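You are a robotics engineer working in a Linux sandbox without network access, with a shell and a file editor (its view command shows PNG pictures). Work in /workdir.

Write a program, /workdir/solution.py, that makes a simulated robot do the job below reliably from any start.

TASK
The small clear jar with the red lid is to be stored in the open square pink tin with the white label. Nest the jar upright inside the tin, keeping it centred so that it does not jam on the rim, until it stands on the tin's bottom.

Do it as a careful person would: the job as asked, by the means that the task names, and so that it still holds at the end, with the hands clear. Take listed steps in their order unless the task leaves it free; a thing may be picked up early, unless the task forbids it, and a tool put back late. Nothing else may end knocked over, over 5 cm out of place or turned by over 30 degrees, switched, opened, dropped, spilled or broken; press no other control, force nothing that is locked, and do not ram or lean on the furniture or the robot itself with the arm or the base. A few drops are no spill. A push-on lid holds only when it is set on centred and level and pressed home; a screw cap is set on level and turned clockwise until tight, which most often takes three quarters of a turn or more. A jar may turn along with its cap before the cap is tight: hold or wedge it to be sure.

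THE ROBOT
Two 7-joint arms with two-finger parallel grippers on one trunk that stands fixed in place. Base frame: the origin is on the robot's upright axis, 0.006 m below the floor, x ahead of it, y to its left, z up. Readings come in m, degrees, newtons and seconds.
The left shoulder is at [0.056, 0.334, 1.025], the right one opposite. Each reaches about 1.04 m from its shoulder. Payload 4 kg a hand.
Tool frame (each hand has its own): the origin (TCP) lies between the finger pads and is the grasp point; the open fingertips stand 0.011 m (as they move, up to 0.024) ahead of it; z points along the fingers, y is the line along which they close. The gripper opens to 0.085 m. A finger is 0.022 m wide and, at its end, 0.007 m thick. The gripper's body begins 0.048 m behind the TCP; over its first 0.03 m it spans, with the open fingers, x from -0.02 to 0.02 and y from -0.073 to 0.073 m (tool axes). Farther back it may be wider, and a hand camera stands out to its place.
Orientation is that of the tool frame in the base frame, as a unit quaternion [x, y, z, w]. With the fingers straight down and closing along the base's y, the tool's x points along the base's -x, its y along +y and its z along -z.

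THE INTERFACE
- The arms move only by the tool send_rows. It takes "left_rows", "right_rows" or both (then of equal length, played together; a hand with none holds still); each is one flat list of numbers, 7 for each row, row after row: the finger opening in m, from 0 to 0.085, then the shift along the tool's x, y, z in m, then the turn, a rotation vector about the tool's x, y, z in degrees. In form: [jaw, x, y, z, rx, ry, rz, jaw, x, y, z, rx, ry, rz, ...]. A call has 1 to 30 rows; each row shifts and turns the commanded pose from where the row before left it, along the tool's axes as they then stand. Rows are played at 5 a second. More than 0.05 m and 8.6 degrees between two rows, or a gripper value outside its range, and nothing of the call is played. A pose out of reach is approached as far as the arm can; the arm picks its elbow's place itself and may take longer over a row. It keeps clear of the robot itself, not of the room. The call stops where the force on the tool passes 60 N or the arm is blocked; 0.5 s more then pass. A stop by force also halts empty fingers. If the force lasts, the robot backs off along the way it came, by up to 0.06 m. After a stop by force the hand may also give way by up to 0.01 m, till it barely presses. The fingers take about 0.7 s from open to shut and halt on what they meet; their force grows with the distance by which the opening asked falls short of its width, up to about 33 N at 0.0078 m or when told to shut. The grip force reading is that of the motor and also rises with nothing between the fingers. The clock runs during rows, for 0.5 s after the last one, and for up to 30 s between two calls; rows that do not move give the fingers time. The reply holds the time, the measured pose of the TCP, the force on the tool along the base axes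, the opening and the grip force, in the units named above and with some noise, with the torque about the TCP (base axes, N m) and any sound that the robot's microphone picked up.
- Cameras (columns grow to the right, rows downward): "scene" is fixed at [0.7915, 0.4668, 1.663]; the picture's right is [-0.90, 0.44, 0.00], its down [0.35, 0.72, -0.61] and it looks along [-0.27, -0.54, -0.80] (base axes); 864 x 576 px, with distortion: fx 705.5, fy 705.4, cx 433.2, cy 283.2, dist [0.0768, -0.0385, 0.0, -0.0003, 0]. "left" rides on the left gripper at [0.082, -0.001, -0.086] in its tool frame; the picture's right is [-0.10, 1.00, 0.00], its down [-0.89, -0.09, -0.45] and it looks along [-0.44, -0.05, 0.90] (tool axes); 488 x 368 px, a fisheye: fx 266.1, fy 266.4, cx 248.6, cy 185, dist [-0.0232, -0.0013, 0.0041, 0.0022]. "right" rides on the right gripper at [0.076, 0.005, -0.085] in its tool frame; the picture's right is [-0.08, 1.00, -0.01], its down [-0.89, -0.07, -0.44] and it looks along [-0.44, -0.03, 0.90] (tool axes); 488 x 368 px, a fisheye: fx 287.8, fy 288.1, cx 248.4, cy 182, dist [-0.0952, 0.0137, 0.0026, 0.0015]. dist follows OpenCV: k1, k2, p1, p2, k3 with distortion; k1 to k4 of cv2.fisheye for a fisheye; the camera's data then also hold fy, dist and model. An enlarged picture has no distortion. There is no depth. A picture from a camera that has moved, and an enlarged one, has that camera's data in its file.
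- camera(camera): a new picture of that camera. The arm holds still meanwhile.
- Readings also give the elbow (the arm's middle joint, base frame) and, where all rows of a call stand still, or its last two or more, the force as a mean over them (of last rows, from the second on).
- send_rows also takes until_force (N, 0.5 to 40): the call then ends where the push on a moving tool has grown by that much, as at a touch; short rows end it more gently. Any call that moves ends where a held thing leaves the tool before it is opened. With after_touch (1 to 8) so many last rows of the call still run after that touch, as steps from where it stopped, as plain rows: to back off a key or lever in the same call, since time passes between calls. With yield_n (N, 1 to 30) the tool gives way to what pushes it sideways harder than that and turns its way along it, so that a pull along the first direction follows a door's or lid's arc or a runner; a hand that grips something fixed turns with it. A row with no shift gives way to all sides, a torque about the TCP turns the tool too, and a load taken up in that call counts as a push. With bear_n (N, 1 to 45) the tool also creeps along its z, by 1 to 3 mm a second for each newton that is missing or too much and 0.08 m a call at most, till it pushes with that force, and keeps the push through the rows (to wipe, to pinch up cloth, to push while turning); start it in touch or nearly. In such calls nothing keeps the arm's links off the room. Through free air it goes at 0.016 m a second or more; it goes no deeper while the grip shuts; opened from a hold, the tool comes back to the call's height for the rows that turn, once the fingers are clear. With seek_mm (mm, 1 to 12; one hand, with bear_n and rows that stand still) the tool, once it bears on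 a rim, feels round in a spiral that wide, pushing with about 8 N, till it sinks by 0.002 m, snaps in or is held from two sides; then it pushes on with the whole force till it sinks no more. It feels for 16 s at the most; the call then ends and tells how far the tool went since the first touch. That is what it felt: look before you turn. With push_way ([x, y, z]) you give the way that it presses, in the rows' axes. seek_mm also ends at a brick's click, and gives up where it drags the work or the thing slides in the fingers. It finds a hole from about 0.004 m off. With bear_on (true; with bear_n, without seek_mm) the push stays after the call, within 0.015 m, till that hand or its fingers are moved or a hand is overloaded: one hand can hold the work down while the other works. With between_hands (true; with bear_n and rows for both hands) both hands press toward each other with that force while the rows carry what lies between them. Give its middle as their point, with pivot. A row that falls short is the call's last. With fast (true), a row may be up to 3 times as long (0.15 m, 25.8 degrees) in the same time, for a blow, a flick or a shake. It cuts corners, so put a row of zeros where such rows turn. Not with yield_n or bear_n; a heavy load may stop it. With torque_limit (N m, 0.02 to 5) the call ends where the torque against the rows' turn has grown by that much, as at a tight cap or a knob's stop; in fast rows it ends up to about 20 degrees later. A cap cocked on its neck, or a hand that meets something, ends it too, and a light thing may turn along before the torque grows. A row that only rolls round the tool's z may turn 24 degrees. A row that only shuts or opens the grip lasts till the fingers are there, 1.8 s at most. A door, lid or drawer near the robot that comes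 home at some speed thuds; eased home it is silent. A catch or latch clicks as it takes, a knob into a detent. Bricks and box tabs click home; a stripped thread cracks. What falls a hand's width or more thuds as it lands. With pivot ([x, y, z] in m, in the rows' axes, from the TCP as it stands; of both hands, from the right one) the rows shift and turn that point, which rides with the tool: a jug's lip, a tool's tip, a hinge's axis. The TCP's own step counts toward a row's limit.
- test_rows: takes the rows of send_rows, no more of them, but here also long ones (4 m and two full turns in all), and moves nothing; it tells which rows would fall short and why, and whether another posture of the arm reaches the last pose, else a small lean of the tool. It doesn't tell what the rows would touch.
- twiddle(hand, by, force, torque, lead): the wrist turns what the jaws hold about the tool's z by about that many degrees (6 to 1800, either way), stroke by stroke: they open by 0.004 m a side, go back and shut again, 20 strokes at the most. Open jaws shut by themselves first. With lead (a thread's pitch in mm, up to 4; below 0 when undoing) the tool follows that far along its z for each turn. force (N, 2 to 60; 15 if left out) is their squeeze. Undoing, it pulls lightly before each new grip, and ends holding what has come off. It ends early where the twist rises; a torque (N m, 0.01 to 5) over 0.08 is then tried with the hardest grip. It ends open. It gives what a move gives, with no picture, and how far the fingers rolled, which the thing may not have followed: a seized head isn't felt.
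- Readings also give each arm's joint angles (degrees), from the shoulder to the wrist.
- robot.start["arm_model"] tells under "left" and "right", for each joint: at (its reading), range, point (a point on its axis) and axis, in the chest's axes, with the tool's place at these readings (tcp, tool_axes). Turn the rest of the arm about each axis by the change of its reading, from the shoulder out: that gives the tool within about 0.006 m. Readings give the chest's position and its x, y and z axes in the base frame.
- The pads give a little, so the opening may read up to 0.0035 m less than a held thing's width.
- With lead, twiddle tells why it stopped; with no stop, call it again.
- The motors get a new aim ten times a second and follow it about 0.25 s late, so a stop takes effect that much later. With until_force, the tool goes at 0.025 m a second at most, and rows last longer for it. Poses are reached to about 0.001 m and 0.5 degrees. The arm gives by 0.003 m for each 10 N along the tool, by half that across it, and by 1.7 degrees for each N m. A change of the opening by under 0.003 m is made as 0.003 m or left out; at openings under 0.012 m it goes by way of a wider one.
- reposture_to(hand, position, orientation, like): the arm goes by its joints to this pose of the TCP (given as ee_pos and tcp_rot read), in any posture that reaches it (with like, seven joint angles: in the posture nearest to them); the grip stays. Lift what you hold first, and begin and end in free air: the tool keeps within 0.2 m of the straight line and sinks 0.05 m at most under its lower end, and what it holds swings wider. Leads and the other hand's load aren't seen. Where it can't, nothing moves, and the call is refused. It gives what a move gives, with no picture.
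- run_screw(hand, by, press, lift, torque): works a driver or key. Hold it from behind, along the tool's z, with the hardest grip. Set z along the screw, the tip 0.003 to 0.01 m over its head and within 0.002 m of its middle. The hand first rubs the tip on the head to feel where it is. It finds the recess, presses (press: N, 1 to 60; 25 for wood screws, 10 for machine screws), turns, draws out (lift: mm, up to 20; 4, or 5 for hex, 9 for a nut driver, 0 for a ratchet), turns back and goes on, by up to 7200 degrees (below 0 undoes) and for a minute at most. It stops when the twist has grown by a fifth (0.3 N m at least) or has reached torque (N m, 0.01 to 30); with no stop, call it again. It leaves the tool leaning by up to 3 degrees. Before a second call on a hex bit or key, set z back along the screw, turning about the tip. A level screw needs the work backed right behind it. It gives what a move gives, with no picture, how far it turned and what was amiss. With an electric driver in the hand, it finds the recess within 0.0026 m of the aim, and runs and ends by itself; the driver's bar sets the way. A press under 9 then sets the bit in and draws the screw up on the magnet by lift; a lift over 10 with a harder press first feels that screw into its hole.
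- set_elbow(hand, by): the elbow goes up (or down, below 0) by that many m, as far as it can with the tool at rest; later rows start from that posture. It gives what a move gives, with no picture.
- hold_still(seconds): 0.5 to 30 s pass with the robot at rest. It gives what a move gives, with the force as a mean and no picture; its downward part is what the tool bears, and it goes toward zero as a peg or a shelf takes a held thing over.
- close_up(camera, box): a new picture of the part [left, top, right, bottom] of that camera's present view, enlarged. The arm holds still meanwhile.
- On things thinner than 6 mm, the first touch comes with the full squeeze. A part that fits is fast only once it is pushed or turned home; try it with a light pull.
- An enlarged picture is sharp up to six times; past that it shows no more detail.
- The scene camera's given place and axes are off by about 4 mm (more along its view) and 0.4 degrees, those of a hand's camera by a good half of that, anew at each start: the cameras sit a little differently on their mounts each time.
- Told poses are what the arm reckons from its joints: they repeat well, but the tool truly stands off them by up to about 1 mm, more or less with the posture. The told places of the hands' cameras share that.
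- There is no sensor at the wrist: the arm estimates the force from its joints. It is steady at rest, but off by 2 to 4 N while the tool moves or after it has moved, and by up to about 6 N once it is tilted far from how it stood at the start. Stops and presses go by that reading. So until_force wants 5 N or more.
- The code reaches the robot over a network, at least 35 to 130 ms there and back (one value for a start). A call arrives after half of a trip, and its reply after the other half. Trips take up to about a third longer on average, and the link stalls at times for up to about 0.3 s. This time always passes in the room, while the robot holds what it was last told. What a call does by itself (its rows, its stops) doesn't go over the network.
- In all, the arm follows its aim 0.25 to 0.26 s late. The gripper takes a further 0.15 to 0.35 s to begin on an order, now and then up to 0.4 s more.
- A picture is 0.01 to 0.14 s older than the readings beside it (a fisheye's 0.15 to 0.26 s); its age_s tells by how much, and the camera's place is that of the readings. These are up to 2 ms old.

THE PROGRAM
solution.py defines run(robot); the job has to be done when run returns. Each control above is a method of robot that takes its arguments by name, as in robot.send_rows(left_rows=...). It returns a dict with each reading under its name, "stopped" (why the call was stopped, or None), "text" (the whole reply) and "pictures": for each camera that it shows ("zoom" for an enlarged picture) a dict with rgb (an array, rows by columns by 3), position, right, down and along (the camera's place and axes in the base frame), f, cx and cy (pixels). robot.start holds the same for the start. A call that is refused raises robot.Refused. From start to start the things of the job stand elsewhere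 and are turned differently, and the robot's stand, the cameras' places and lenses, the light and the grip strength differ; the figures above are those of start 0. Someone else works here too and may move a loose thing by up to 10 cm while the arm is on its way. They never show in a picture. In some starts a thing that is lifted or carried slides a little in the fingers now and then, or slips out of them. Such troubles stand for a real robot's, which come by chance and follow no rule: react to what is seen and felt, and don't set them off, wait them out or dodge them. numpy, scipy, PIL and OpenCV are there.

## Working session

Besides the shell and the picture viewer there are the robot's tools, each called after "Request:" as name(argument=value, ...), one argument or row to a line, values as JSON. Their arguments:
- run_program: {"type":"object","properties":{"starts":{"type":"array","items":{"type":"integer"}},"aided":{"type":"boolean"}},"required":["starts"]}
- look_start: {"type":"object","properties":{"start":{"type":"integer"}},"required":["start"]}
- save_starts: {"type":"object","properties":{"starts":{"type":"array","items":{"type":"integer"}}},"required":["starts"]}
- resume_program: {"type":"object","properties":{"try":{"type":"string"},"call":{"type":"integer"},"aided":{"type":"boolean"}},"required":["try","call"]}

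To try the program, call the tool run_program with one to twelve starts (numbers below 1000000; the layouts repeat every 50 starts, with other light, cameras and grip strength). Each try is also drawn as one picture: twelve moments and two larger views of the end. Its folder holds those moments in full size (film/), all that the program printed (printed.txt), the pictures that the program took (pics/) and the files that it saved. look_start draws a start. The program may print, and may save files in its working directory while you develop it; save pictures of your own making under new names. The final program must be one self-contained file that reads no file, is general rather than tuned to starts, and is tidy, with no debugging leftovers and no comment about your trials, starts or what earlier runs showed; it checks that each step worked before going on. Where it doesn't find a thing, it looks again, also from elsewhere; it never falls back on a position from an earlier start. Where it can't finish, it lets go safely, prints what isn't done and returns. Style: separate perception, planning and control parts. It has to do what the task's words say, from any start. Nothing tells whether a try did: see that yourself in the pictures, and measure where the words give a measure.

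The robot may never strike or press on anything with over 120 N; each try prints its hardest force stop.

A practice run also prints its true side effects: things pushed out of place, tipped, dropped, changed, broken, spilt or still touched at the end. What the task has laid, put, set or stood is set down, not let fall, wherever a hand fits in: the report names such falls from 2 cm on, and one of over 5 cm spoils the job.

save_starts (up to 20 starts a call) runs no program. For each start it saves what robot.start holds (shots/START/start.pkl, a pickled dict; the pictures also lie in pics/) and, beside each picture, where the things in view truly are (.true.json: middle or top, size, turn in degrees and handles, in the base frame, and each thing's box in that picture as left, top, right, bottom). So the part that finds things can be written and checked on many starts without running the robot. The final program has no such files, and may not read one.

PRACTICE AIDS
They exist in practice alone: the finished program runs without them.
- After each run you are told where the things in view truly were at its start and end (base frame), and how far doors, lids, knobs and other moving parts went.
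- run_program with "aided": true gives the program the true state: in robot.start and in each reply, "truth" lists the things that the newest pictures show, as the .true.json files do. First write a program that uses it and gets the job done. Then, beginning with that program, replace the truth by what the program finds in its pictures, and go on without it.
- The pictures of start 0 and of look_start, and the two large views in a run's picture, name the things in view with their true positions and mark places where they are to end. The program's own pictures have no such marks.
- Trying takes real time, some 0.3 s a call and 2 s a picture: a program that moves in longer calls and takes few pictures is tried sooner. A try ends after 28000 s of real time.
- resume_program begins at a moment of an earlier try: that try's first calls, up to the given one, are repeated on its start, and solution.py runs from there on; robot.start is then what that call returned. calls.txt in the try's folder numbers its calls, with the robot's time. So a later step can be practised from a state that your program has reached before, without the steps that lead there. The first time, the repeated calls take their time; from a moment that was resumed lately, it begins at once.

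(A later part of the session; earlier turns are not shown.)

View /workdir/pics/s30.png

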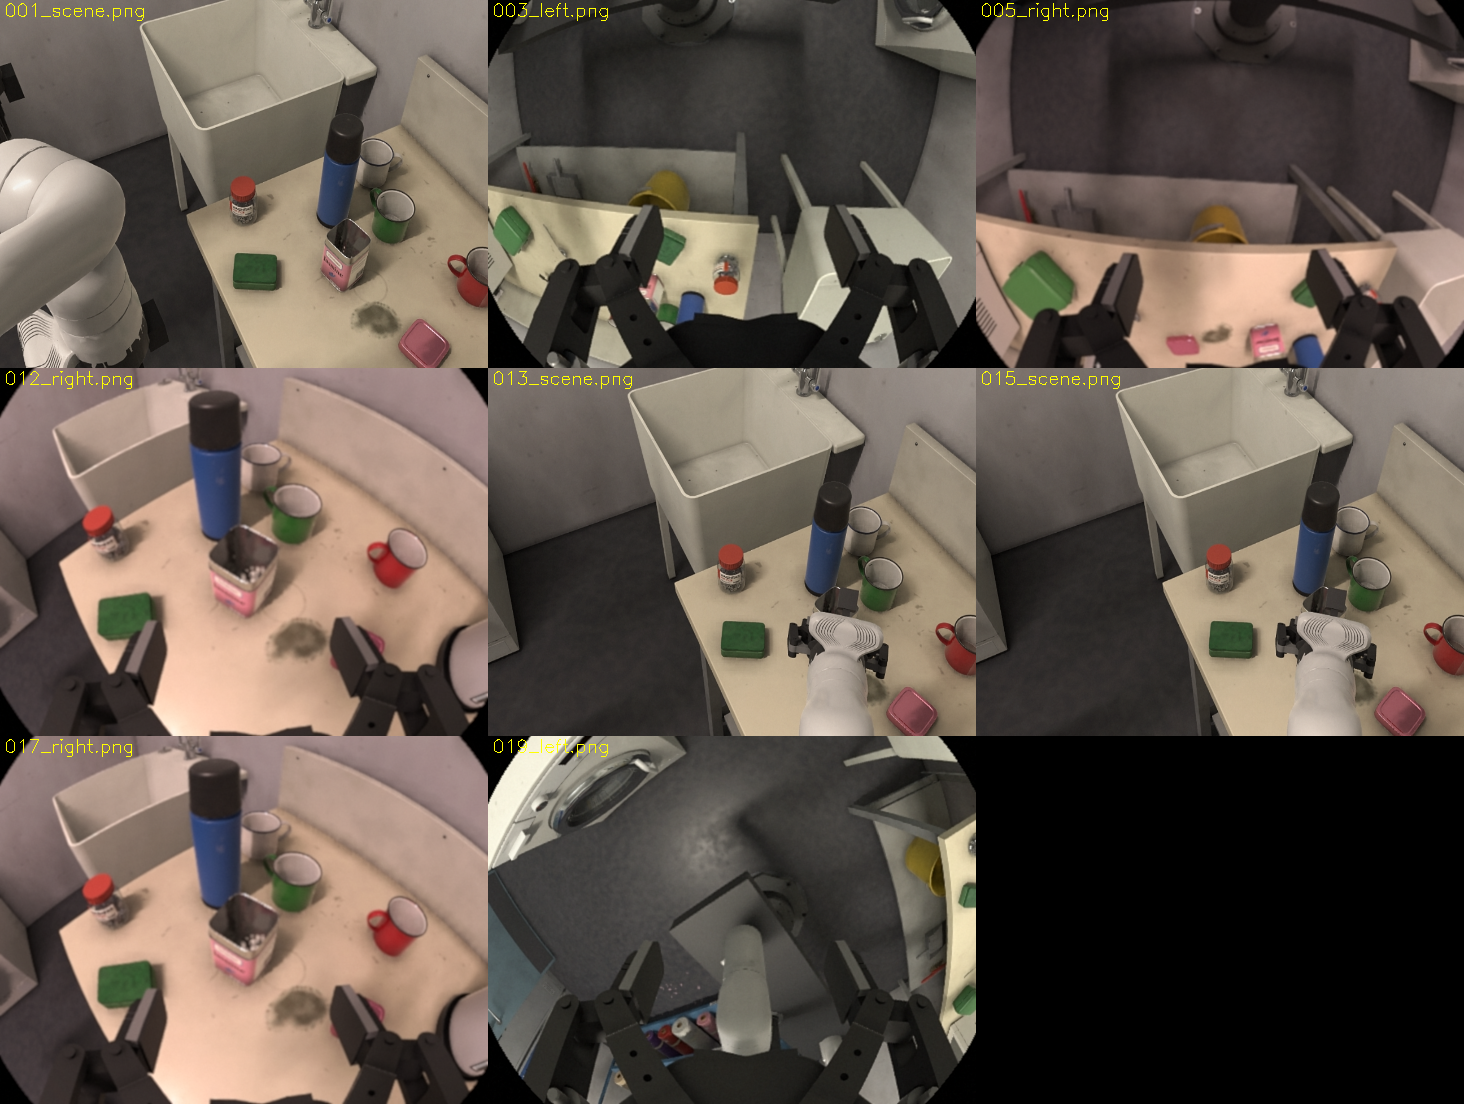

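```bash
cd /workdir && sh dev/build.sh && wc -l src/*.py && cat src/a_head.py src/b_perception.py
```

```text
1330 solution.py
  112 src/a_head.py
  474 src/b_perception.py
  232 src/c_planning.py
  120 src/d_control.py
  392 src/e_job.py
 1330 total
"""Nest the red-lidded jar upright in the open pink tin.

One hand measures the tin and the jar with its camera, pinches the jar by the
lid and lowers it into the tin with the fingers over two opposite corners. The
hand leans as far as its reach demands while the jar stays upright. The fingers
do not fit between jar and tin, so they let go where they meet the tin, and the
jar's seat is then checked. A jar that has fallen over is first stood up.

Parts: perception, planning, control, and the job that ties them together.
Lengths are in metres and angles in radians, in the base frame unless noted.
"""
from contextlib import suppress
from dataclasses import dataclass, replace
from functools import partial

import cv2
import numpy as np
from scipy.ndimage import binary_opening, distance_transform_edt
from scipy.optimize import least_squares
from scipy.spatial.transform import Rotation

DEG = np.pi / 180
UP = np.array([0.0, 0.0, 1.0])

# Nominal sizes. They seed the search; heights and scales are then measured.
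COUNTER_HEIGHT = 0.80
WORK_CENTRE, WORK_SPAN = (0.65, 0.0), 0.52
JAR_HEIGHT, JAR_RADIUS = 0.095, 0.034
LID_RADIUS, LID_DEPTH, LID_BAND = 0.0288, 0.019, 0.016   # the band is its side without the rounded edges
TIN_HEIGHT, TIN_HALF_WIDTH, TIN_RADIUS, TIN_FLOOR = 0.113, 0.0358, 0.047, 0.004
NECK_START, NECK_END = 0.0095, 0.028                     # the tin's narrowest part, as depths below its rim
BEAD_DEPTH, BEAD_WIDTH = 0.0168, 0.0018                  # the ridge round the outside of that neck
FLASK_HEIGHT, FLASK_RADIUS = 0.26, 0.039

# The gripper, in tool axes.
JAW_OPEN = 0.085
FINGER_HALF_WIDTH = 0.011
TIP_ON_LID, TIP_WHEN_SHUT = 0.0195, 0.024
PAD_EDGES = 0.001 * np.array([  # the edges of one open pad that its hand's camera sees
    (-9.7, 42.5, -25.9), (-9.7, 42.5, 9.8), (9.7, 42.5, 9.8), (9.7, 50.4, 9.8),
    (9.7, 50.4, -25.9), (9.7, 45.2, -25.9), (9.7, 45.2, 9.8)])
HAND_BALLS = 0.001 * np.array([  # x, y, z and radius of balls that fill out the open hand
    (0, 48, 0, 14), (0, -48, 0, 14), (0, 52, -30, 20), (0, -52, -30, 20), (0, 50, -65, 26), (0, -50, -65, 26),
    (0, 0, -90, 40), (-38, 0, -105, 26), (80, 0, -103, 32), (60, 25, -155, 30), (60, -25, -155, 30),
    (0, 0, -135, 45), (0, 0, -190, 50), (0, 0, -250, 55), (0, 0, -310, 60)])
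HAND_CAMERA, HAND_SIGHT = np.array([0.08, 0.0, -0.085]), np.array([-0.35, 0.0, 0.94])

# Moves.
ROW_TIME, ROW_TURN, ROWS_PER_CALL = 0.2, 7 * DEG, 30
TRAVEL_SPEED, CARRY_SPEED, LIFT_SPEED, FEEL_SPEED, CREEP_SPEED = 0.18, 0.07, 0.06, 0.02, 0.01
TOUCH_FORCE, PUSH_FORCE = 8, 18
PLAIN_POSTURE = [0, 0, 0, 80, 0, 100, 0]  # joint angles in degrees
LEANS, EASY_LEAN, STRAIGHT_WRIST_LEAN = np.arange(15, 61, 3) * DEG, 24 * DEG, 55 * DEG

# Handling.
PINCH_DEPTH = 0.02      # the pads take the lid's whole height
BODY_GRIP = 0.042       # from the lid's top to where a lying jar is taken
RELEASE_GAP = 0.0065
CARRY_HEIGHT = 0.045    # of the jar's base: clear of flat things, with little way to fall
RIM_GAP = 0.018         # between the raised jar and the tin's rim
TWISTS = np.array([0, 3.6, -3.6, -7.2, 7.2, 9, 5.4, 1.8, -1.8, -5.4]) * DEG  # turns that ease the jar into the neck
ROCK, ROCKS = -2.5 * DEG, 6  # size and number of the leans that free a wedged jar
PATIENCE = 20           # a setback with the jar in hand uses up 1 of this, any other 3

# Looking and planning.
FAR, NEAR = 0.32, 0.19  # from the hand's camera to what it measures
LOOKOUTS = WORK_CENTRE + np.array([(-0.1, 0.2), (0.15, 0.2), (0.1, -0.15), (-0.1, -0.15)])
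LEAST_SCORE = {"jar": 0.72, "tin": 0.55}
IMPOSSIBLE = 100        # the cost of a pose that is out of reach or hits something


def level(angle):
    """Level unit vector(s) at this angle from the base's x."""
    return np.stack([np.cos(angle), np.sin(angle), np.zeros_like(angle)], axis=-1)


def unit(vectors):
    return vectors / np.linalg.norm(vectors, axis=-1, keepdims=True)


def bearing(vector):
    return np.arctan2(vector[1], vector[0])


def level_distance(a, b):
    return float(np.hypot(a[0] - b[0], a[1] - b[1]))


def wrap(angle, period):
    return (angle + period / 2) % period - period / 2


@dataclass
class Thing:
    """The jar or the tin: middle of its top, its turn, its size against the nominal one."""
    top: np.ndarray
    yaw: float = 0.0
    scale: float = 1.0
    lying: bool = False

    @property
    def axis(self):
        """From its base toward its top."""
        return level(self.yaw) if self.lying else UP


@dataclass
class Post:
    """An obstacle as an upright cylinder, with the room to leave round it."""
    top: np.ndarray
    radius: float
    room: float


# ---------------------------------------------------------------------------
# Perception
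# ---------------------------------------------------------------------------

class View:
    """A picture with its camera model."""

    def __init__(self, picture, shift=0.0):
        self.position = np.asarray(picture["position"], float) + shift
        self.axes = np.array([picture["right"], picture["down"], picture["along"]], float)
        self.focal = np.array([picture["f"], picture.get("fy", picture["f"])], float)
        self.centre = np.array([picture["cx"], picture["cy"]], float)
        self.fisheye = picture.get("model") == "fisheye"
        self.dist = np.asarray(picture.get("dist", np.zeros(5)), float)
        self.rgb = self._balanced(np.asarray(picture["rgb"], np.float32))
        self.grey = self.rgb.mean(axis=2)
        self.size = np.array(self.grey.shape[::-1])

    @staticmethod
    def _balanced(rgb):
        """Takes the colour cast out, judged by the brighter pixels with little colour."""
        pixels = rgb[::4, ::4].reshape(-1, 3) + 1.0
        pale = pixels[pixels.min(axis=1) > 0.6 * pixels.max(axis=1)]
        if len(pale) < 50:
            return rgb
        light = pale.mean(axis=1, keepdims=True)
        cast = np.median((pale / light)[light[:, 0] >= np.median(light)], axis=0)
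        return rgb / cast.astype(np.float32)

    def project(self, points):
        x, y, z = np.moveaxis((points - self.position) @ self.axes.T, -1, 0)
        k = self.dist
        if self.fisheye:
            r = np.maximum(np.hypot(x, y), 1e-9)
            angle = np.arctan2(r, z)
            a2 = np.minimum(angle, 1.3) ** 2
            gain = angle * (1 + a2 * (k[0] + a2 * (k[1] + a2 * (k[2] + a2 * k[3])))) / r
            u, v = x * gain, y * gain
        else:
            x, y = x / np.maximum(z, 1e-3), y / np.maximum(z, 1e-3)
            r2 = np.minimum(x * x + y * y, 1.2)
            gain = 1 + r2 * (k[0] + r2 * (k[1] + r2 * k[4]))
            u = x * gain + 2 * k[2] * x * y + k[3] * (r2 + 2 * x * x)
            v = y * gain + 2 * k[3] * x * y + k[2] * (r2 + 2 * y * y)
        return np.stack([u, v], axis=-1) * self.focal + self.centre

    def ray(self, pixel):
        bent = ((np.asarray(pixel, float) - self.centre) / self.focal).reshape(1, 1, 2)
        undistort = cv2.fisheye.undistortPoints if self.fisheye else cv2.undistortPoints
        x, y = undistort(bent, np.eye(3), self.dist).ravel()
        return unit(np.array([x, y, 1.0]) @ self.axes)

    def at_height(self, direction, height):
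        """Where the line of sight in this direction is at that height."""
        return self.position + direction * (height - self.position[2]) / direction[2]

    def sample(self, image, points):
        """The image's values at a 2-d array of points in space; zero outside the picture."""
        pixels = np.clip(self.project(points), -10, self.size + 10).astype(np.float32)
        return cv2.remap(np.asarray(image, np.float32), pixels, None, cv2.INTER_LINEAR)

    def box_around(self, point, radius):
        """The part of the picture that holds a ball, or None if its middle is out of view."""
        middle = self.project(point)
        if np.any(middle < 8) or np.any(middle > self.size - 8):
            return None
        along = unit(point - self.position)
        across = unit(np.cross(along, self.axes[:2]))
        pixels = self.project(point + radius * np.vstack([across, -across]))
        low, high = np.maximum(pixels.min(axis=0), 0), np.minimum(pixels.max(axis=0), self.size)
        return [int(value) for value in (*low, *high)]

    def colour_mask(self, hue, spread, saturation):
        """Pixels within spread degrees of a hue, and at least this saturated."""
        h, s, v = cv2.split(cv2.cvtColor(cv2.GaussianBlur(self.rgb, (0, 0), 0.8), cv2.COLOR_RGB2HSV))
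        return ((np.abs(wrap(h - hue, 360)) < spread) & (s > saturation) & (s * v > 14)).astype(np.uint8)

    def red(self):
        return self.colour_mask(6, 18, 0.3)

    def pink(self):
        return self.colour_mask(342, 28, 0.17)

    def blue(self):
        return self.colour_mask(220, 25, 0.5)


def in_work_area(point):
    return np.abs(point[:2] - WORK_CENTRE).max() < WORK_SPAN


def level_grid(middle, span, cell):
    """Points of a level square, with x along the columns and y along the rows."""
    steps = np.arange(-span, span, cell)
    return middle + np.stack(np.broadcast_arrays(steps, steps[:, None], 0.0), axis=-1)


def lid_outline(top, camera, scale=1.0, side=LID_DEPTH):
    """The upright lid's silhouette as offsets from its top, and their outward directions."""
    outward = level(np.linspace(0, 2 * np.pi, 120, endpoint=False))
    side_shows = outward @ (camera - top) > scale * LID_RADIUS
    depth = np.where(side_shows, side, 0.001)
    return scale * (LID_RADIUS * outward - depth[:, None] * UP), outward


def rim_outline(yaw, scale=1.0):
    """The tin's rounded square mouth as offsets from its middle, and their outward directions."""
    spokes = level(np.linspace(0, 2 * np.pi, 120, endpoint=False))
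    points = spokes / (spokes ** 6).sum(axis=1, keepdims=True) ** (1 / 6)
    turn = Rotation.from_rotvec(yaw * UP)
    return turn.apply(scale * TIN_HALF_WIDTH * points), turn.apply(unit(points ** 5))


def edge_field(image):
    """Each pixel's edge as a vector at twice its angle, so that either side may be the lighter."""
    gy, gx = np.gradient(cv2.GaussianBlur(image, (0, 0), 0.7))
    power = gx * gx + gy * gy + 0.04 ** 2
    return cv2.GaussianBlur(np.dstack([gx * gx - gy * gy, 2 * gx * gy]) / power[..., None], (0, 0), 0.8)


def lid_silhouette(axis, sight):
    """The outline of the lid's red outside, seen along this line, as offsets from its middle."""
    across = unit(np.cross(axis, sight) + 1e-9)
    near = np.cross(axis, across)
    arc = LID_RADIUS * level(np.linspace(0, np.pi, 24)) + LID_BAND / 2 * UP
    return np.vstack([arc @ [across, near, -axis], arc @ [-across, np.copysign(1, axis @ sight) * near, axis]])


def match_lid(view, patch, guess):
    """How well a patch (columns, rows) matches a lid with the guess's height and axis: (score, Thing)."""
    height, centre = (guess.top - LID_DEPTH / 2 * guess.axis)[2], patch.mean(axis=0)
    sight = view.ray(centre)
    middle = view.at_height(sight, height)
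    if sight[2] > -0.2 or height > view.position[2] - 0.06 or not in_work_area(middle):
        return 0.0, guess
    outline = view.project(middle + lid_silhouette(guess.axis, sight))
    moments = cv2.moments(outline.astype(np.float32))
    shift = centre - np.array([moments["m10"], moments["m01"]]) / max(moments["m00"], 1e-6)
    shape = cv2.fillPoly(np.zeros(view.grey.shape, np.uint8), [np.round(outline + shift).astype(np.int32)], 1)
    shared = np.count_nonzero(shape[patch[:, 1], patch[:, 0]])
    top = view.at_height(view.ray(centre + shift), height) + LID_DEPTH / 2 * guess.axis
    return shared / (cv2.countNonZero(shape) + len(patch) - shared), replace(guess, top=top)


def body_doubt(view, jar):
    """A lying jar's contents show as speckles, which unlike an edge vary in every direction."""
    if not jar.lying:
        return 0.0
    light = np.log(view.sample(view.grey, level_grid(jar.top - 0.62 * JAR_HEIGHT * jar.axis, 0.024, 0.004)) + 20)
    slopes = level(np.arange(0, 180, 10) * DEG)[:, :2] @ np.reshape(np.gradient(light), (2, -1))
    return np.interp(np.median(np.abs(slopes), axis=1).min(), (0.015, 0.05), (0.3, 0))


def find_lids(view, guesses):
    """Red patches shaped like the lid, at the height and with the axis of a guess: (score, Thing), best first."""
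    mask = cv2.morphologyEx(view.red(), cv2.MORPH_OPEN, np.ones((3, 3), np.uint8))
    _, labels, stats, _ = cv2.connectedComponentsWithStats(mask)
    found = []
    for label in 1 + np.flatnonzero(stats[1:, cv2.CC_STAT_AREA] >= 80):
        patch = np.argwhere(labels.T == label)
        fits = [match_lid(view, patch, guess) for guess in guesses]
        found += best_first([(score - body_doubt(view, lid), lid) for score, lid in fits if score > 0.55])[:1]
    return best_first(found)


def find_tins(view, around, span):
    """Bare metal, rounded square mouths over a pink body: (score, Thing), best first."""
    cell, half = 0.0015, 36
    plane = level_grid(around, span, cell)
    edges = cv2.split(edge_field(view.sample(np.log(view.grey + 20), plane)))
    yaws = np.arange(0, 90, 6) * DEG
    scores = []
    for yaw in yaws:
        points, outward = rim_outline(yaw)
        columns, rows = np.round(points[:, :2] / cell + half).astype(int).T
        doubled = 2 * bearing(outward.T)
        score = 0
        for edge, weights in zip(edges, (np.cos(doubled), np.sin(doubled))):
            kernel = np.zeros((2 * half + 1, 2 * half + 1), np.float32)
            np.add.at(kernel, (rows, columns), weights / len(weights))
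            score = score + cv2.filter2D(edge, -1, kernel, borderType=cv2.BORDER_CONSTANT)
        scores.append(score)
    best, turn = np.max(scores, axis=0), np.argmax(scores, axis=0)
    peaks = (best == cv2.dilate(best, np.ones((25, 25), np.uint8))) & (best > 0.3)
    masks = view.pink(), view.colour_mask(0, 181, 0.35), view.colour_mask(0, 181, 0.55)
    found = []
    for row, column in zip(*np.nonzero(peaks)):
        tin = Thing(plane[row, column], yaws[turn[row, column]])
        found.append((float(best[row, column]) - colour_doubt(view, tin, *masks), tin))
    return best_first(found)


def colour_doubt(view, tin, pink, coloured, vivid):
    """A coloured mouth rules a tin out. Walls that are not pale pink count against it, though it may be the label."""
    points, outward = rim_outline(tin.yaw)
    mouth = tin.top + np.linspace(0.2, 0.85, 6)[:, None, None] * points
    if view.sample(coloured | pink, mouth).mean() > 0.6:
        return 1.0
    facing = outward @ unit(view.position - tin.top) > 0.4
    if facing.sum() < 20:
        return 0.0
    walls = tin.top + points[facing] - np.linspace(0.022, 0.105, 16)[:, None, None] * UP
    return 0.15 * (view.sample(pink, walls).mean() < 0.04 or view.sample(vivid, walls).mean() > 0.3)


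def find_flask(views, counter):
    """Foot of the tall blue flask, voted for by all the views; None if there is none."""
    feet = level_grid((*WORK_CENTRE, counter), WORK_SPAN, 0.008)
    heights = np.linspace(0.03, 0.17, 6)
    votes = 0
    for view in views:
        blue = view.blue()
        away = unit((feet - view.position) * [1, 1, 0] + 1e-9)
        side = np.cross(away, UP)
        inside = [feet + h * UP + s * FLASK_RADIUS * side for h in heights for s in (-0.7, 0, 0.7)]
        beside = [feet + h * UP + s * FLASK_RADIUS * side for h in heights for s in (-1.4, 1.4)]
        beyond = [feet - 1.3 * FLASK_RADIUS * away, feet + FLASK_HEIGHT * UP]
        shares = [np.mean([view.sample(blue, p) for p in group], axis=0) for group in (inside, beside, beyond)]
        votes = votes + np.maximum(shares[0] - shares[1] - shares[2], 0)
    best = np.unravel_index(cv2.GaussianBlur(votes, (0, 0), 1.2).argmax(), votes.shape)
    return feet[best] if votes[best] > 0.6 else None


def map_hazards(views, jar, tin):
    """A function of points: 0 where a jar would land on bare counter, 1 or more on a thing or near an edge."""
    cell = 0.005
    middle = (jar.top + tin.top) / 2
    middle[2] = tin.top[2] - TIN_HEIGHT + 0.012
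    plane = level_grid(middle, 0.45, cell)
    central = np.linalg.norm(plane - middle, axis=-1) < 0.2
    rgb = np.array([view.sample(view.rgb, plane) for view in views])
    light = np.ma.masked_less(rgb.mean(axis=3), 1)
    usual = np.array([np.percentile([1, *values[central].compressed()], 70) for values in light])
    dark = np.ma.median(light / usual[:, None, None], axis=0).filled(0) < 0.55
    coloured = np.ma.median(np.ptp(rgb, axis=3) / (light + 15), axis=0).filled(0) > 0.22
    for thing in (jar, tin):
        coloured &= np.linalg.norm((plane - thing.top)[..., :2], axis=-1) > 0.05

    def distance_to(mask, least_width):
        disc = cv2.getStructuringElement(cv2.MORPH_ELLIPSE, (round(least_width / cell),) * 2)
        return cell * distance_transform_edt(~binary_opening(mask, disc))

    known = max(level_distance(jar.top - JAR_HEIGHT / 2 * jar.axis, tin.top), 0.2)  # the counter reaches this far
    hazard = (np.interp(distance_to(coloured, 0.025), (0.025, 0.04, 0.07), (1, 0.2, 0))
              + np.interp(distance_to(dark, 0.135), (0.01, 0.05, 0.11), (3, 0.2, 0))
              + np.interp(np.linalg.norm((plane - tin.top)[..., :2], axis=-1) - known, (0, 0.04), (0, 1)))

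    def hazard_at(points):
        cells = np.clip(np.round((points - plane[0, 0]) / cell).astype(int), 0, len(plane) - 1)
        return hazard[cells[..., 1], cells[..., 0]]

    return hazard_at


def best_first(scored):
    return sorted(scored, key=lambda entry: -entry[0])


def fit_outline(view, signal, outline, guess, reach, pattern=((0.0, 1.0),)):
    """Moves a model outline onto the edges where the signal falls going outward.

    outline(parameters) gives points in space and their outward directions. The pattern
    lists all the edges that run along the outline, as (distance outward, weight).
    Returns the parameters and, for each point, the strength of the edge that it lies on, or zero.
    """
    points, outward = outline(guess)
    signal = cv2.GaussianBlur(signal, (0, 0), 1.0)
    steps = np.arange(-reach, reach, 0.0001)
    match = 0
    for offset, weight in pattern:
        profiles = view.sample(signal, points[:, None] + (steps + offset)[..., None] * outward[:, None])
        fall = cv2.blur(profiles[:, :-8] - profiles[:, 8:], (1, 3))
        match = match + np.sqrt(np.maximum(weight * fall, 0))
    strength = match.max(axis=1)
    clear = strength > max(2.0, 0.45 * np.median(strength))
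    if clear.mean() < 0.25:
        return guess, 0 * strength
    edges = view.project(points + steps[match.argmax(axis=1) + 4, None] * outward)
    per_mm = view.project(points + 0.001 * outward) - view.project(points)
    gauge = per_mm / (per_mm ** 2).sum(axis=1, keepdims=True)

    def misfit_mm(trial):
        return clear * ((view.project(outline(trial)[0]) - edges) * gauge).sum(axis=1)

    fit = least_squares(misfit_mm, guess, loss="cauchy", f_scale=150 * reach, x_scale="jac")
    return fit.x, strength * clear * (np.abs(fit.fun) < 0.6)


def fit_lid(view, lid):
    """The lid placed exactly in a close view, its distance judged by its size; or None.

    Down in the tin its side may be hidden, and then its top alone has to do.
    """
    redness = view.rgb[..., 0] - view.rgb[..., 1]
    fits = []
    for side in (LID_DEPTH, 0.001):
        top = lid.top
        for reach in (0.008, 0.004, 0.002, 0.0015):
            points, outward = lid_outline(top, view.position, lid.scale, side)
            top, support = fit_outline(view, redness, lambda p: (p + points, outward), top, reach)
        fits.append((np.mean(support > 0), replace(lid, top=top)))
    share, lid = best_first(fits)[0]
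    return lid if share > 0.6 else None


def rim_pattern(camera, points, outward):
    """The mouth is darker than its rim, and a dark bead shows below the rim on the walls that face the camera."""
    sight = camera - points
    facing = (sight * outward).sum(axis=1, keepdims=True) / sight[:, 2:]
    bead = BEAD_DEPTH * facing
    return [(0.0, 1.0), (bead, -0.5 * (facing > 0.05)), (bead + BEAD_WIDTH, 0.7 * (facing > -0.02))]


def fit_rim(view, tin):
    """The tin's mouth placed exactly in a close view, its distance judged by its size; or None."""
    def outline(parameters):
        points, outward = rim_outline(parameters[3], tin.scale)
        return parameters[:3] + points, outward

    darkness = -60 * np.log(view.grey + 20)
    fits = []
    for further in (0.0, -0.012, 0.012):
        fit = np.array([*tin.top + further * unit(tin.top - view.position), tin.yaw])
        for reach in (0.005, 0.003, 0.002, 0.0015):
            fit, support = fit_outline(view, darkness, outline, fit, reach, rim_pattern(view.position, *outline(fit)))
        if np.mean(support > 0) > 0.6:
            fits.append((support.mean(), replace(tin, top=fit[:3], yaw=fit[3])))
    return best_first(fits)[0][1] if fits else None


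def fit_camera_shift(view, tcp, rotation):
    """How far the hand's camera sits from its told place (tool axes), judged by the open pads."""
    corners = tcp + np.stack([PAD_EDGES, PAD_EDGES * (1, -1, 1)]) @ rotation.T
    lines = np.diff(corners, axis=1)
    shares = np.linspace(0.15, 0.85, 8)[:, None, None, None]
    points, further = ((corners[:, :-1] + (shares + more) * lines).reshape(-1, 3) for more in (0, 0.01))
    doubled = 2 * bearing((view.project(further) - view.project(points)).T) + np.pi
    edges = edge_field(np.log(view.grey + 20))
    grid = np.stack(np.meshgrid(*[np.linspace(-1, 1, 25)] * 3), axis=-1).reshape(-1, 3)
    shift, score = np.zeros(3), 0.0
    for reach in (0.012, 0.0015):
        shifts = shift + reach * grid
        seen_at = points - (shifts @ rotation.T)[:, None]
        scores = (view.sample(edges, seen_at) * level(doubled)[:, :2]).sum(axis=2).mean(axis=1)
        shift, score = shifts[scores.argmax()], scores.max()
    return score, shift


def triangulate(sightings):
    """Joins (camera place, Thing) sightings into one Thing of true size; None if they disagree."""
    def misfit(parameters):
        top, scale = parameters[:3], parameters[3]
        terms = [[(scale - 1) / 0.025]]
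        for camera, thing in sightings:
            sight = (thing.top - camera) * scale / thing.scale
            error = (0.02 if thing.lying else 0.005) * np.linalg.norm(sight)
            terms += [(camera + sight - top) / error, (thing.axis - last.axis) / 0.1]
        return np.concatenate(terms)

    last = sightings[-1][1]
    fit = least_squares(misfit, [*last.top, last.scale])
    return replace(last, top=fit.x[:3], scale=fit.x[3]) if np.abs(fit.fun).max() < 3 else None


FITS = {"jar": fit_lid, "tin": fit_rim}
HEIGHTS = {"jar": JAR_HEIGHT, "tin": TIN_HEIGHT}


class World:
    """What is known of the things on the counter."""

    def __init__(self):
        self.things = {"tin": None, "jar": None}
        self.doubted = {"tin": [], "jar": []}
        self.counter = COUNTER_HEIGHT
        self.flask = None
        self.views = []

    @property
    def jar(self):
        return self.things["jar"]

    @property
    def tin(self):
        return self.things["tin"]

    def survey(self, views):
        """Takes the things' rough places from these views, and names those still unknown."""
        self.views = []
        self.add_views(views)
        return [name for name in self.things if not (any(self.spot(name, view) for view in views) or self.things[name])]

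    def add_views(self, views):
        self.views += views
        flask = find_flask(self.views, self.counter)
        if flask is not None:
            self.flask = flask

    def spot(self, name, view):
        """Notes and returns where the view roughly shows a thing; None if it does not show it."""
        thing = self.seen(name, view)
        if thing:
            self.things[name] = thing
        return thing

    def seen(self, name, view):
        """The likeliest such thing in the view: near its last place if it has one."""
        last = self.things[name]
        ranked = []
        for score, thing in self._tins(view) if name == "tin" else self._lids(view):
            if last:
                moved = level_distance(thing.top, last.top)
                if score > LEAST_SCORE[name] and moved < (0.3 if thing.lying else 0.15):
                    ranked.append((score - moved, replace(thing, scale=last.scale)))
            else:
                score -= 0.1 * sum(level_distance(thing.top, place) < 0.08 for place in self.doubted[name])
                if score > LEAST_SCORE[name]:
                    ranked.append((score, thing))
        return best_first(ranked)[0][1] if ranked else None

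    def _tins(self, view):
        if self.tin:
            return find_tins(view, self.tin.top, 0.2)
        return find_tins(view, (*WORK_CENTRE, self.counter + TIN_HEIGHT), WORK_SPAN)

    def _lids(self, view):
        """The jar may stand on the counter or on a flat thing, lie any way round, or be at any depth in the tin."""
        def standing(rises):
            return [Thing((self.counter + JAR_HEIGHT + rise) * UP) for rise in rises]

        lying = [Thing((self.counter + JAR_RADIUS) * UP, yaw, lying=True) for yaw in np.arange(0, 360, 4) * DEG]
        found = find_lids(view, standing([0, 0.03]) + lying)
        if self.tin:
            found += [(score, lid) for score, lid in find_lids(view, standing(np.arange(0, TIN_HEIGHT, 0.01)))
                      if level_distance(lid.top, self.tin.top) < 0.03]
        return found

    def forget(self, name):
        self.doubted[name].append(self.things[name].top)
        self.things[name] = None

    def note_measured(self, name, thing):
        """A measured thing also tells the counter's height, unless it is the jar and stands on something else."""
        self.things[name] = thing
        foot = thing.top[2] - thing.scale * HEIGHTS[name]
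        if name == "tin" or (abs(foot - self.counter) < 0.008 and not self.jar_is_over_tin()):
            self.counter = foot

    def jar_left_at(self, place):
        """Expects the jar to stand below the place where it leaves the hand."""
        top = np.array([*place[:2], self.counter + self.jar.scale * JAR_HEIGHT])
        self.things["jar"] = Thing(top, scale=self.jar.scale)

    def jar_is_over_tin(self):
        return level_distance(self.jar.top, self.tin.top) < 0.03

    def jar_is_sunk(self):
        """Inside the tin, too deep to be taken by the lid."""
        return self.jar_is_over_tin() and self.jar.top[2] < self.tin.top[2] + PINCH_DEPTH + 0.02

    def nested_height(self):
        return self.counter + TIN_FLOOR + self.jar.scale * JAR_HEIGHT

    def clutter_height(self):
        """A height that only the flask rises above."""
        return max([self.counter + TIN_HEIGHT, *(thing.top[2] for thing in self.things.values() if thing)])

    def posts(self):
        return [] if self.flask is None else [Post(self.flask + FLASK_HEIGHT * UP, FLASK_RADIUS, 0.05)]

    def hazards(self):
        return map_hazards(self.views, self.jar, self.tin)
```

```bash
cd /workdir && cat src/c_planning.py src/d_control.py
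```

```text
# ---------------------------------------------------------------------------
# Planning
#
# A pose is [x, y, z, heading, lean, roll]: the TCP's place, the way that the
# fingers lean toward, how far they lean from straight down, and a sideways turn
# about the heading. Without roll they close along a level line; with a positive
# lean the camera is on their upper side. Poses may come in arrays.
# ---------------------------------------------------------------------------

def tool_axes(poses):
    """The tool's x, y and z as columns."""
    ahead, lean, roll = level(poses[..., 3]), poses[..., 4:5], poses[..., 5:]
    up = UP * np.cos(roll) + np.cross(ahead, UP) * np.sin(roll)
    x = ahead * np.cos(lean) + up * np.sin(lean)
    z = ahead * np.sin(lean) - up * np.cos(lean)
    return np.stack([x, np.cross(z, x), z], axis=-1)


def pose_at(point, target, heading, lean, roll=0.0):
    """The pose that brings a point of the tool to the target."""
    poses = np.stack(np.broadcast_arrays(*target, heading, lean, roll), axis=-1).astype(float)
    return shifted(poses, -tool_axes(poses) @ point)


def shifted(poses, shifts):
    return poses + np.concatenate([shifts, np.zeros_like(shifts)], axis=-1)


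def raised(poses, rise):
    return shifted(poses, rise * UP)


def fingertip(ahead):
    """The lowest edge of the leaning fingers, in tool axes."""
    return np.array([-FINGER_HALF_WIDTH, 0, ahead])


def pinch_point(lean):
    """Where the lid's top belongs in tool axes, so that the pads' lowest part takes its edge."""
    down = np.array([-np.sin(lean), 0, np.cos(lean)])
    inset = 0.004
    patch = np.array([(inset - FINGER_HALF_WIDTH) * min(1, lean / (30 * DEG)), 0, TIP_ON_LID - inset])
    return patch + (inset - PINCH_DEPTH) * down


def grasp_poses(lid, heading, lean):
    """Over the lid and round the lid."""
    grasp = pose_at(pinch_point(lean), lid.top, heading, lean)
    return np.stack([raised(grasp, PINCH_DEPTH + 0.04), grasp])


def nesting_poses(lid, tin, heading, lean):
    """With the jar held: over the tin and down in it."""
    down = pose_at(pinch_point(lean), tin.top, heading, lean)
    return np.stack([raised(down, RIM_GAP + lid.scale * JAR_HEIGHT), down])


def along(ways, count=10):
    """So many poses on each leg of the way(s), and the length of the step to each."""
    poses = np.concatenate([ways[:1], *(np.linspace(a, b, count + 1)[1:] for a, b in zip(ways, ways[1:]))])
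    return poses[1:], np.linalg.norm(np.diff(poses, axis=0) * np.repeat([1, 0.05], 3), axis=-1)


def improve(way, judge, freedom, count):
    """Random search, as far as each number of the way is free. judge(ways) gives their costs and worst strains."""
    scatter = np.random.default_rng(0)
    for spread in np.geomspace(0.15, 0.008, 8):
        ways = np.repeat(way[:, None], count, axis=1)
        ways[:, 1:] += spread * scatter.normal(size=ways[:, 1:].shape) * np.array(freedom)[:, None]
        way = ways[:, judge(ways)[0].argmin()]
    return way, judge(way)[1]


def strain_of(margins):
    """Sums up margins: each costs nothing above 1, about 1 near 0, and over IMPOSSIBLE below 0."""
    margins = np.array(margins)
    return (np.maximum(1 - margins, 0) ** 2 + IMPOSSIBLE * (margins < 0)).sum(axis=0)


class Planner:
    """Picks poses and ways for one arm: within its reach and clear of the obstacles."""

    def __init__(self, start, hand):
        model = start["arm_model"][hand]
        joints = np.array([*model["point"][1::2], model["tcp"]])
        self.shoulder = start["chest position"] + joints[0] @ np.array(start["chest axes"])
        self.upper_arm, self.forearm, self.hand = np.linalg.norm(np.diff(joints, axis=0), axis=1)
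        self.reach = self.upper_arm + self.forearm - 0.022

    def headings(self, target):
        """Headings that keep the last joint well inside its range, and the cost of each."""
        offsets = np.arange(-110, 111, 1.0) * DEG
        return bearing(target - self.shoulder) + offsets, 0.4 * offsets ** 2

    def strain(self, poses, posts, loaded=False):
        """0 for an easy pose, about 1 at the edge of reach or room, over IMPOSSIBLE beyond."""
        axes, tcp = tool_axes(poses), poses[..., :3]
        wrist = tcp - self.hand * axes[..., 2]
        span = np.linalg.norm(wrist - self.shoulder, axis=-1, keepdims=True)
        line = (wrist - self.shoulder) / span
        forward = (span ** 2 + self.upper_arm ** 2 - self.forearm ** 2) / (2 * span)
        rise = np.sqrt(np.maximum(self.upper_arm ** 2 - forward ** 2, 0))
        elbow = self.shoulder + forward * line + rise * unit(UP - line * line[..., 2:])
        bend = np.arccos(np.clip((unit(wrist - elbow) * axes[..., 2]).sum(axis=-1), -1, 1))
        margins = [(self.reach - span[..., 0]) / 0.035, (span[..., 0] - 0.28) / 0.05,
                   (np.linalg.norm((wrist - self.shoulder)[..., :2], axis=-1) - 0.12) / 0.05,
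                   (117 * DEG - bend) / (6 * DEG)]

        balls = [(tcp + axes @ ball[:3], ball[3]) for ball in HAND_BALLS]
        balls += [(wrist + share * (elbow - wrist), 0.055) for share in (0.25, 0.5, 0.75)]
        if loaded:
            balls += [(tcp - depth * UP, JAR_RADIUS + 0.004) for depth in (0.025, 0.056)]
        centres = np.stack([centre for centre, _ in balls], axis=-2)
        radii = np.array([radius for _, radius in balls])
        for post in posts:
            beside = np.linalg.norm((centres - post.top)[..., :2], axis=-1) - post.radius
            above = centres[..., 2] - post.top[2]
            gaps = np.where((beside > 0) & (above > 0), np.hypot(beside, above), np.maximum(beside, above))
            margins.append((gaps - radii).min(axis=-1) / post.room)
        return strain_of(margins)

    def grasp(self, lid, tin, lean, posts):
        """Cost and poses of the best way to take the jar with this lean."""
        headings, costs = self.headings(lid.top)
        poses = grasp_poses(lid, headings, lean)
        costs = costs + self.strain(poses, [*posts, Post(tin.top, TIN_RADIUS, 0.01)]).max(axis=0)
        return costs.min(), poses[:, costs.argmin()]

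    def nesting(self, lid, tin, lean, posts):
        """Cost and poses of the best way into the tin; the fingers get deepest in its corners."""
        headings, costs = self.headings(tin.top)
        poses = nesting_poses(lid, tin, headings, lean)
        off_corners = np.abs(wrap(headings - tin.yaw - 45 * DEG, 90 * DEG))
        costs = costs + 3 * np.minimum(off_corners / (15 * DEG), 1) ** 2 + self.strain(poses, posts, True).max(axis=0)
        return costs.min(), poses[:, costs.argmin()]

    def lean(self, lid, tin, posts):
        """Cost and angle of the lean that best serves both the grasp and the nesting."""
        return min((self.grasp(lid, tin, lean, posts)[0] + self.nesting(lid, tin, lean, posts)[0]
                    + 4 * (lean - EASY_LEAN) ** 2, lean) for lean in LEANS)

    def vantage(self, target, distance, heading, lean, posts):
        """A pose, turned about like this, that has the target in view at that distance."""
        headings, costs = self.headings(target)
        poses = pose_at(HAND_CAMERA + distance * HAND_SIGHT, target, headings[::5], LEANS[:, None])
        costs = 0.1 * costs[::5] + ((poses[..., 3:5] - [heading, lean]) ** 2).sum(axis=-1) + self.strain(poses, posts)
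        return poses.reshape(-1, 6)[costs.argmin()]

    def drawn_in(self, direction, lean=0.0):
        """Pose(s) above all the things, in this direction from the shoulder, with the upper arm upright."""
        place = self.shoulder + (0.29 + self.hand * np.sin(lean)) * level(direction) + 0.17 * UP
        return pose_at(np.zeros(3), place.T, direction, lean)

    def parking(self, camera, targets):
        """A pose beside the shoulder, away from the targets and from the fixed camera's view of them."""
        poses = self.drawn_in(np.sign(self.shoulder[1]) * np.arange(55, 111, 5) * DEG)
        hands = poses[:, None, :3] + np.linspace(0, self.hand, 4)[:, None] * UP
        sight_lines = np.linspace(camera, targets, 30).reshape(-1, 1, 1, 3)
        gaps = np.linalg.norm(hands - sight_lines, axis=-1).min(axis=(0, 2))
        return poses[np.minimum(gaps, 0.3).argmax()]

    def carry(self, start, over, tin, posts, hazard_at):
        """Poses on a level way from start to a spot beside the tin, where the jar is to be raised.

        The way keeps over bare counter where it can, so that a jar that slips lands upright.
        None if there is no clear way.
        """
        def judge(ways):
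            ways = np.stack([*ways[:-1], raised(ways[-2], over[2] - start[2]), ways[-1]])
            strain = self.strain(along(ways)[0], [*posts, Post(tin.top, TIN_RADIUS, 0.016)], True).max(axis=0)
            poses, steps = along(ways, 40)
            hazards = hazard_at(poses[..., :3]) + 0.7 * (poses[..., 2] > start[2] + 0.01)
            return (steps * (1 + 25 * hazards)).sum(axis=0) + 10 * strain ** 2, strain

        way = np.linspace(start, over, 5)
        way[:-1, 2] = start[2]
        way, strain = improve(way, judge, np.outer([0, 1, 1, 1, 0], [0.7, 0.7, 0, 3, 0, 0]), 1500)
        return way[1:-1] if strain < IMPOSSIBLE else None

    def resting(self, start, drop, tin, posts, hazard_at):
        """A pose level with start, over bare counter that lies this far under the jar."""
        ends = shifted(start, level_grid(0.0, 0.2, 0.02).reshape(-1, 3))
        poses = np.stack([*np.linspace(start, ends, 6)[1:], raised(ends, -drop)])
        strains = self.strain(poses, [*posts, Post(tin.top, TIN_RADIUS, 0.025)], True).sum(axis=0)
        return ends[np.argmin(np.linalg.norm(ends - start, axis=-1) + 3 * hazard_at(ends[:, :3]) + strains)]

    def righting(self, jar, tin, posts, hazard_at):
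        """Cost and poses of a way to stand the lying jar up: round its body, lifted, turned, and down again.

        The hand pitches by about a quarter turn. Some tilt may be left, from which the jar settles by itself.
        """
        def poses_of(grips):
            x, y, z, *angles = np.moveaxis(grips, -1, 0)
            pick, put = pose_at(np.array([0, 0, 0.009]), (x, y, z), *angles)
            return np.stack([pick, raised(pick, 0.06), raised(put, 0.04), put])

        def judge(sense, grips):
            poses, steps = along(poses_of(grips), 5)
            strains = self.strain(poses, [*posts, Post(tin.top, TIN_RADIUS, 0.03)], True)
            off_middle = np.abs(grips[..., 3:] - [outward, 22 * DEG, 0]) / ([140, 60, 22] * np.array(DEG))
            tilt = np.abs(sense * (grips[1, ..., 4] - grips[0, ..., 4]) - 90 * DEG) / (20 * DEG)
            strain = strains.max(axis=0) + strain_of(2 * (1 - np.array([*off_middle[0].T, *off_middle[1].T, tilt])))
            spot = 10 * hazard_at(grips[1, ..., :3]) + steps.sum(axis=0)
            return strain + strains.mean(axis=0) + spot + 0.1 * tilt, strain

        outward = bearing(jar.top - self.shoulder)
        lying = jar.top - BODY_GRIP * jar.axis
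        standing = lying + (JAR_HEIGHT - BODY_GRIP - JAR_RADIUS) * UP
        plans = []
        for sense in (1, -1):
            heading = outward + wrap(bearing(sense * jar.axis) - outward, 2 * np.pi)
            grips = np.array([[*lying, heading, (22 - 45 * sense) * DEG, 0],
                              [*standing, heading, (22 + 45 * sense) * DEG, 0]])
            freedom = [[0, 0, 0, 0, 1.5, 1.5], [0.4, 0.4, 0, 6, 1.5, 0]]
            grips, strain = improve(grips, partial(judge, sense), freedom, 1500)
            plans.append((strain, poses_of(grips)))
        return min(plans, key=lambda plan: plan[0])

    def route(self, start, goal, posts):
        """Poses on a short, clear way to the goal; None if there is no such way."""
        def judge(ways):
            poses, steps = along(ways)
            strains = self.strain(poses, posts)
            return steps.sum(axis=0) + strains.mean(axis=0) + 2 * strains.max(axis=0), strains.max(axis=0)

        way = np.linspace(start, goal, 4)
        at_ends, strain = self.strain(way[[0, -1]], posts), judge(way)[1]
        if strain > at_ends.max() + 0.01:
            way, strain = improve(way, judge, np.outer([0, 1, 1, 0], [1, 1, 1, 4, 0, 0]), 80)
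        return way[1:] if strain < max(IMPOSSIBLE, at_ends[0] + 0.5) else None


# ---------------------------------------------------------------------------
# Control
# ---------------------------------------------------------------------------

class Arm:
    """One arm: its readings, its moves, its fingers and its camera."""

    def __init__(self, robot, hand):
        self.robot, self.hand = robot, hand
        self.planner = Planner(robot.start, hand)
        self.reading = robot.start
        self.jaw = JAW_OPEN
        self.camera_score, self.camera_shift = 0.0, np.zeros(3)
        self._aim_at_reading(self.direction + self.joints[6] * np.sign(robot.start["arm_model"][hand]["axis"][6][2]))

    @property
    def tcp(self):
        return np.array(self.reading[f"{self.hand}_ee_pos"])

    @property
    def axes(self):
        return Rotation.from_quat(self.reading[f"{self.hand}_tcp_rot"]).as_matrix()

    @property
    def opening(self):
        return self.reading[f"{self.hand}_opening"]

    @property
    def joints(self):
        return np.array(self.reading[f"{self.hand}_joint angles"]) * DEG

    @property
    def direction(self):
        return bearing(self.tcp - self.planner.shoulder)

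    def to_base(self, point):
        return self.tcp + self.axes @ point

    def to_tool(self, point):
        return (point - self.tcp) @ self.axes

    def _aim_at_reading(self, near_heading):
        """Takes the measured pose for the commanded one. Headings count on through whole turns, as joints do."""
        x, y, z = self.axes.T
        heading = near_heading + wrap(bearing(y) + np.pi / 2 - near_heading, 2 * np.pi)
        self.pose = np.array([*self.tcp, heading, np.arctan2(x[2], -z[2]), -np.arcsin(y[2])])

    def _send(self, rows, **options):
        rows = {f"{self.hand}_rows": [float(value) for row in rows for value in row]}
        self.reading = self.robot.send_rows(**rows, **options)

    def _arrives(self):
        if np.linalg.norm(self.tcp - self.pose[:3]) > 0.004:
            self.reading = self.robot.hold_still(seconds=0.5)
        return np.linalg.norm(self.tcp - self.pose[:3]) < 0.006

    def follow(self, poses, speed, **options):
        """Goes through these poses; False if it was stopped or fell short."""
        steps = []
        for origin, goal in zip([self.pose, *poses], poses):
            shift, turn = np.linalg.norm((goal - origin)[:3]), np.linalg.norm((goal - origin)[3:])
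            count = int(max(shift / (speed * ROW_TIME), turn / ROW_TURN)) + 1
            steps.extend(np.linspace(origin, goal, count + 1)[1:])
        for first in range(0, len(steps), ROWS_PER_CALL):
            rows, heading = [], self.pose[3]
            for pose in steps[first:first + ROWS_PER_CALL]:
                axes = tool_axes(self.pose)
                turn = Rotation.from_matrix(axes.T @ tool_axes(pose)).as_rotvec()
                rows.append([self.jaw, *(pose - self.pose)[:3] @ axes, *turn / DEG])
                self.pose = pose
            self._send(rows, **options)
            if self.reading["stopped"] or not self._arrives():
                self._aim_at_reading((heading + self.pose[3]) / 2)
                return False
        return True

    def move(self, pose, speed):
        return self.follow([pose], speed)

    def feel(self, pose, speed, forces=(TOUCH_FORCE, TOUCH_FORCE)):
        """Goes toward the pose; False if it touched something or lost what it held.

        The force reading is rough and may stop it for nothing, so each of the forces gets a try.
        """
        opening = self.opening
        return any(self.follow([pose], speed, until_force=force)
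                   for force in forces if self.opening > opening - 0.004)

    def is_twisted(self):
        return self.joints[1] < 2 * DEG or abs(self.joints[2]) > 60 * DEG or abs(self.joints[4]) > 90 * DEG

    def untwist(self):
        """Goes by the joints to the plain drawn-in posture. A flipped wrist turns back only while nearly straight."""
        for lean in (STRAIGHT_WRIST_LEAN, STRAIGHT_WRIST_LEAN, 0.0):
            if lean == 0 or self.joints[5] < 0:
                pose = self.planner.drawn_in(0.0, lean)
                self.reading = self.robot.reposture_to(
                    hand=self.hand, position=pose[:3].tolist(), like=PLAIN_POSTURE,
                    orientation=Rotation.from_matrix(tool_axes(pose)).as_quat().tolist())
                self._aim_at_reading(0.0)

    def set_jaw(self, opening):
        self.jaw = opening
        self._send([[opening, 0, 0, 0, 0, 0, 0]] * 3)

    def look(self):
        """A view from the hand at rest; the open pads in it show where the camera really sits."""
        self.reading = self.robot.hold_still(seconds=0.5)
        picture = self.robot.camera(camera=self.hand)["pictures"][self.hand]
        if self.camera_score < 0.7 and self.opening > JAW_OPEN - 0.001:
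            score, shift = fit_camera_shift(View(picture), self.tcp, self.axes)
            if score > max(self.camera_score, 0.5):
                self.camera_score, self.camera_shift = score, shift
        return View(picture, self.axes @ self.camera_shift)

    def look_closely(self, box):
        picture = self.robot.close_up(camera=self.hand, box=box)["pictures"]["zoom"]
        return View(picture, self.axes @ self.camera_shift)
```

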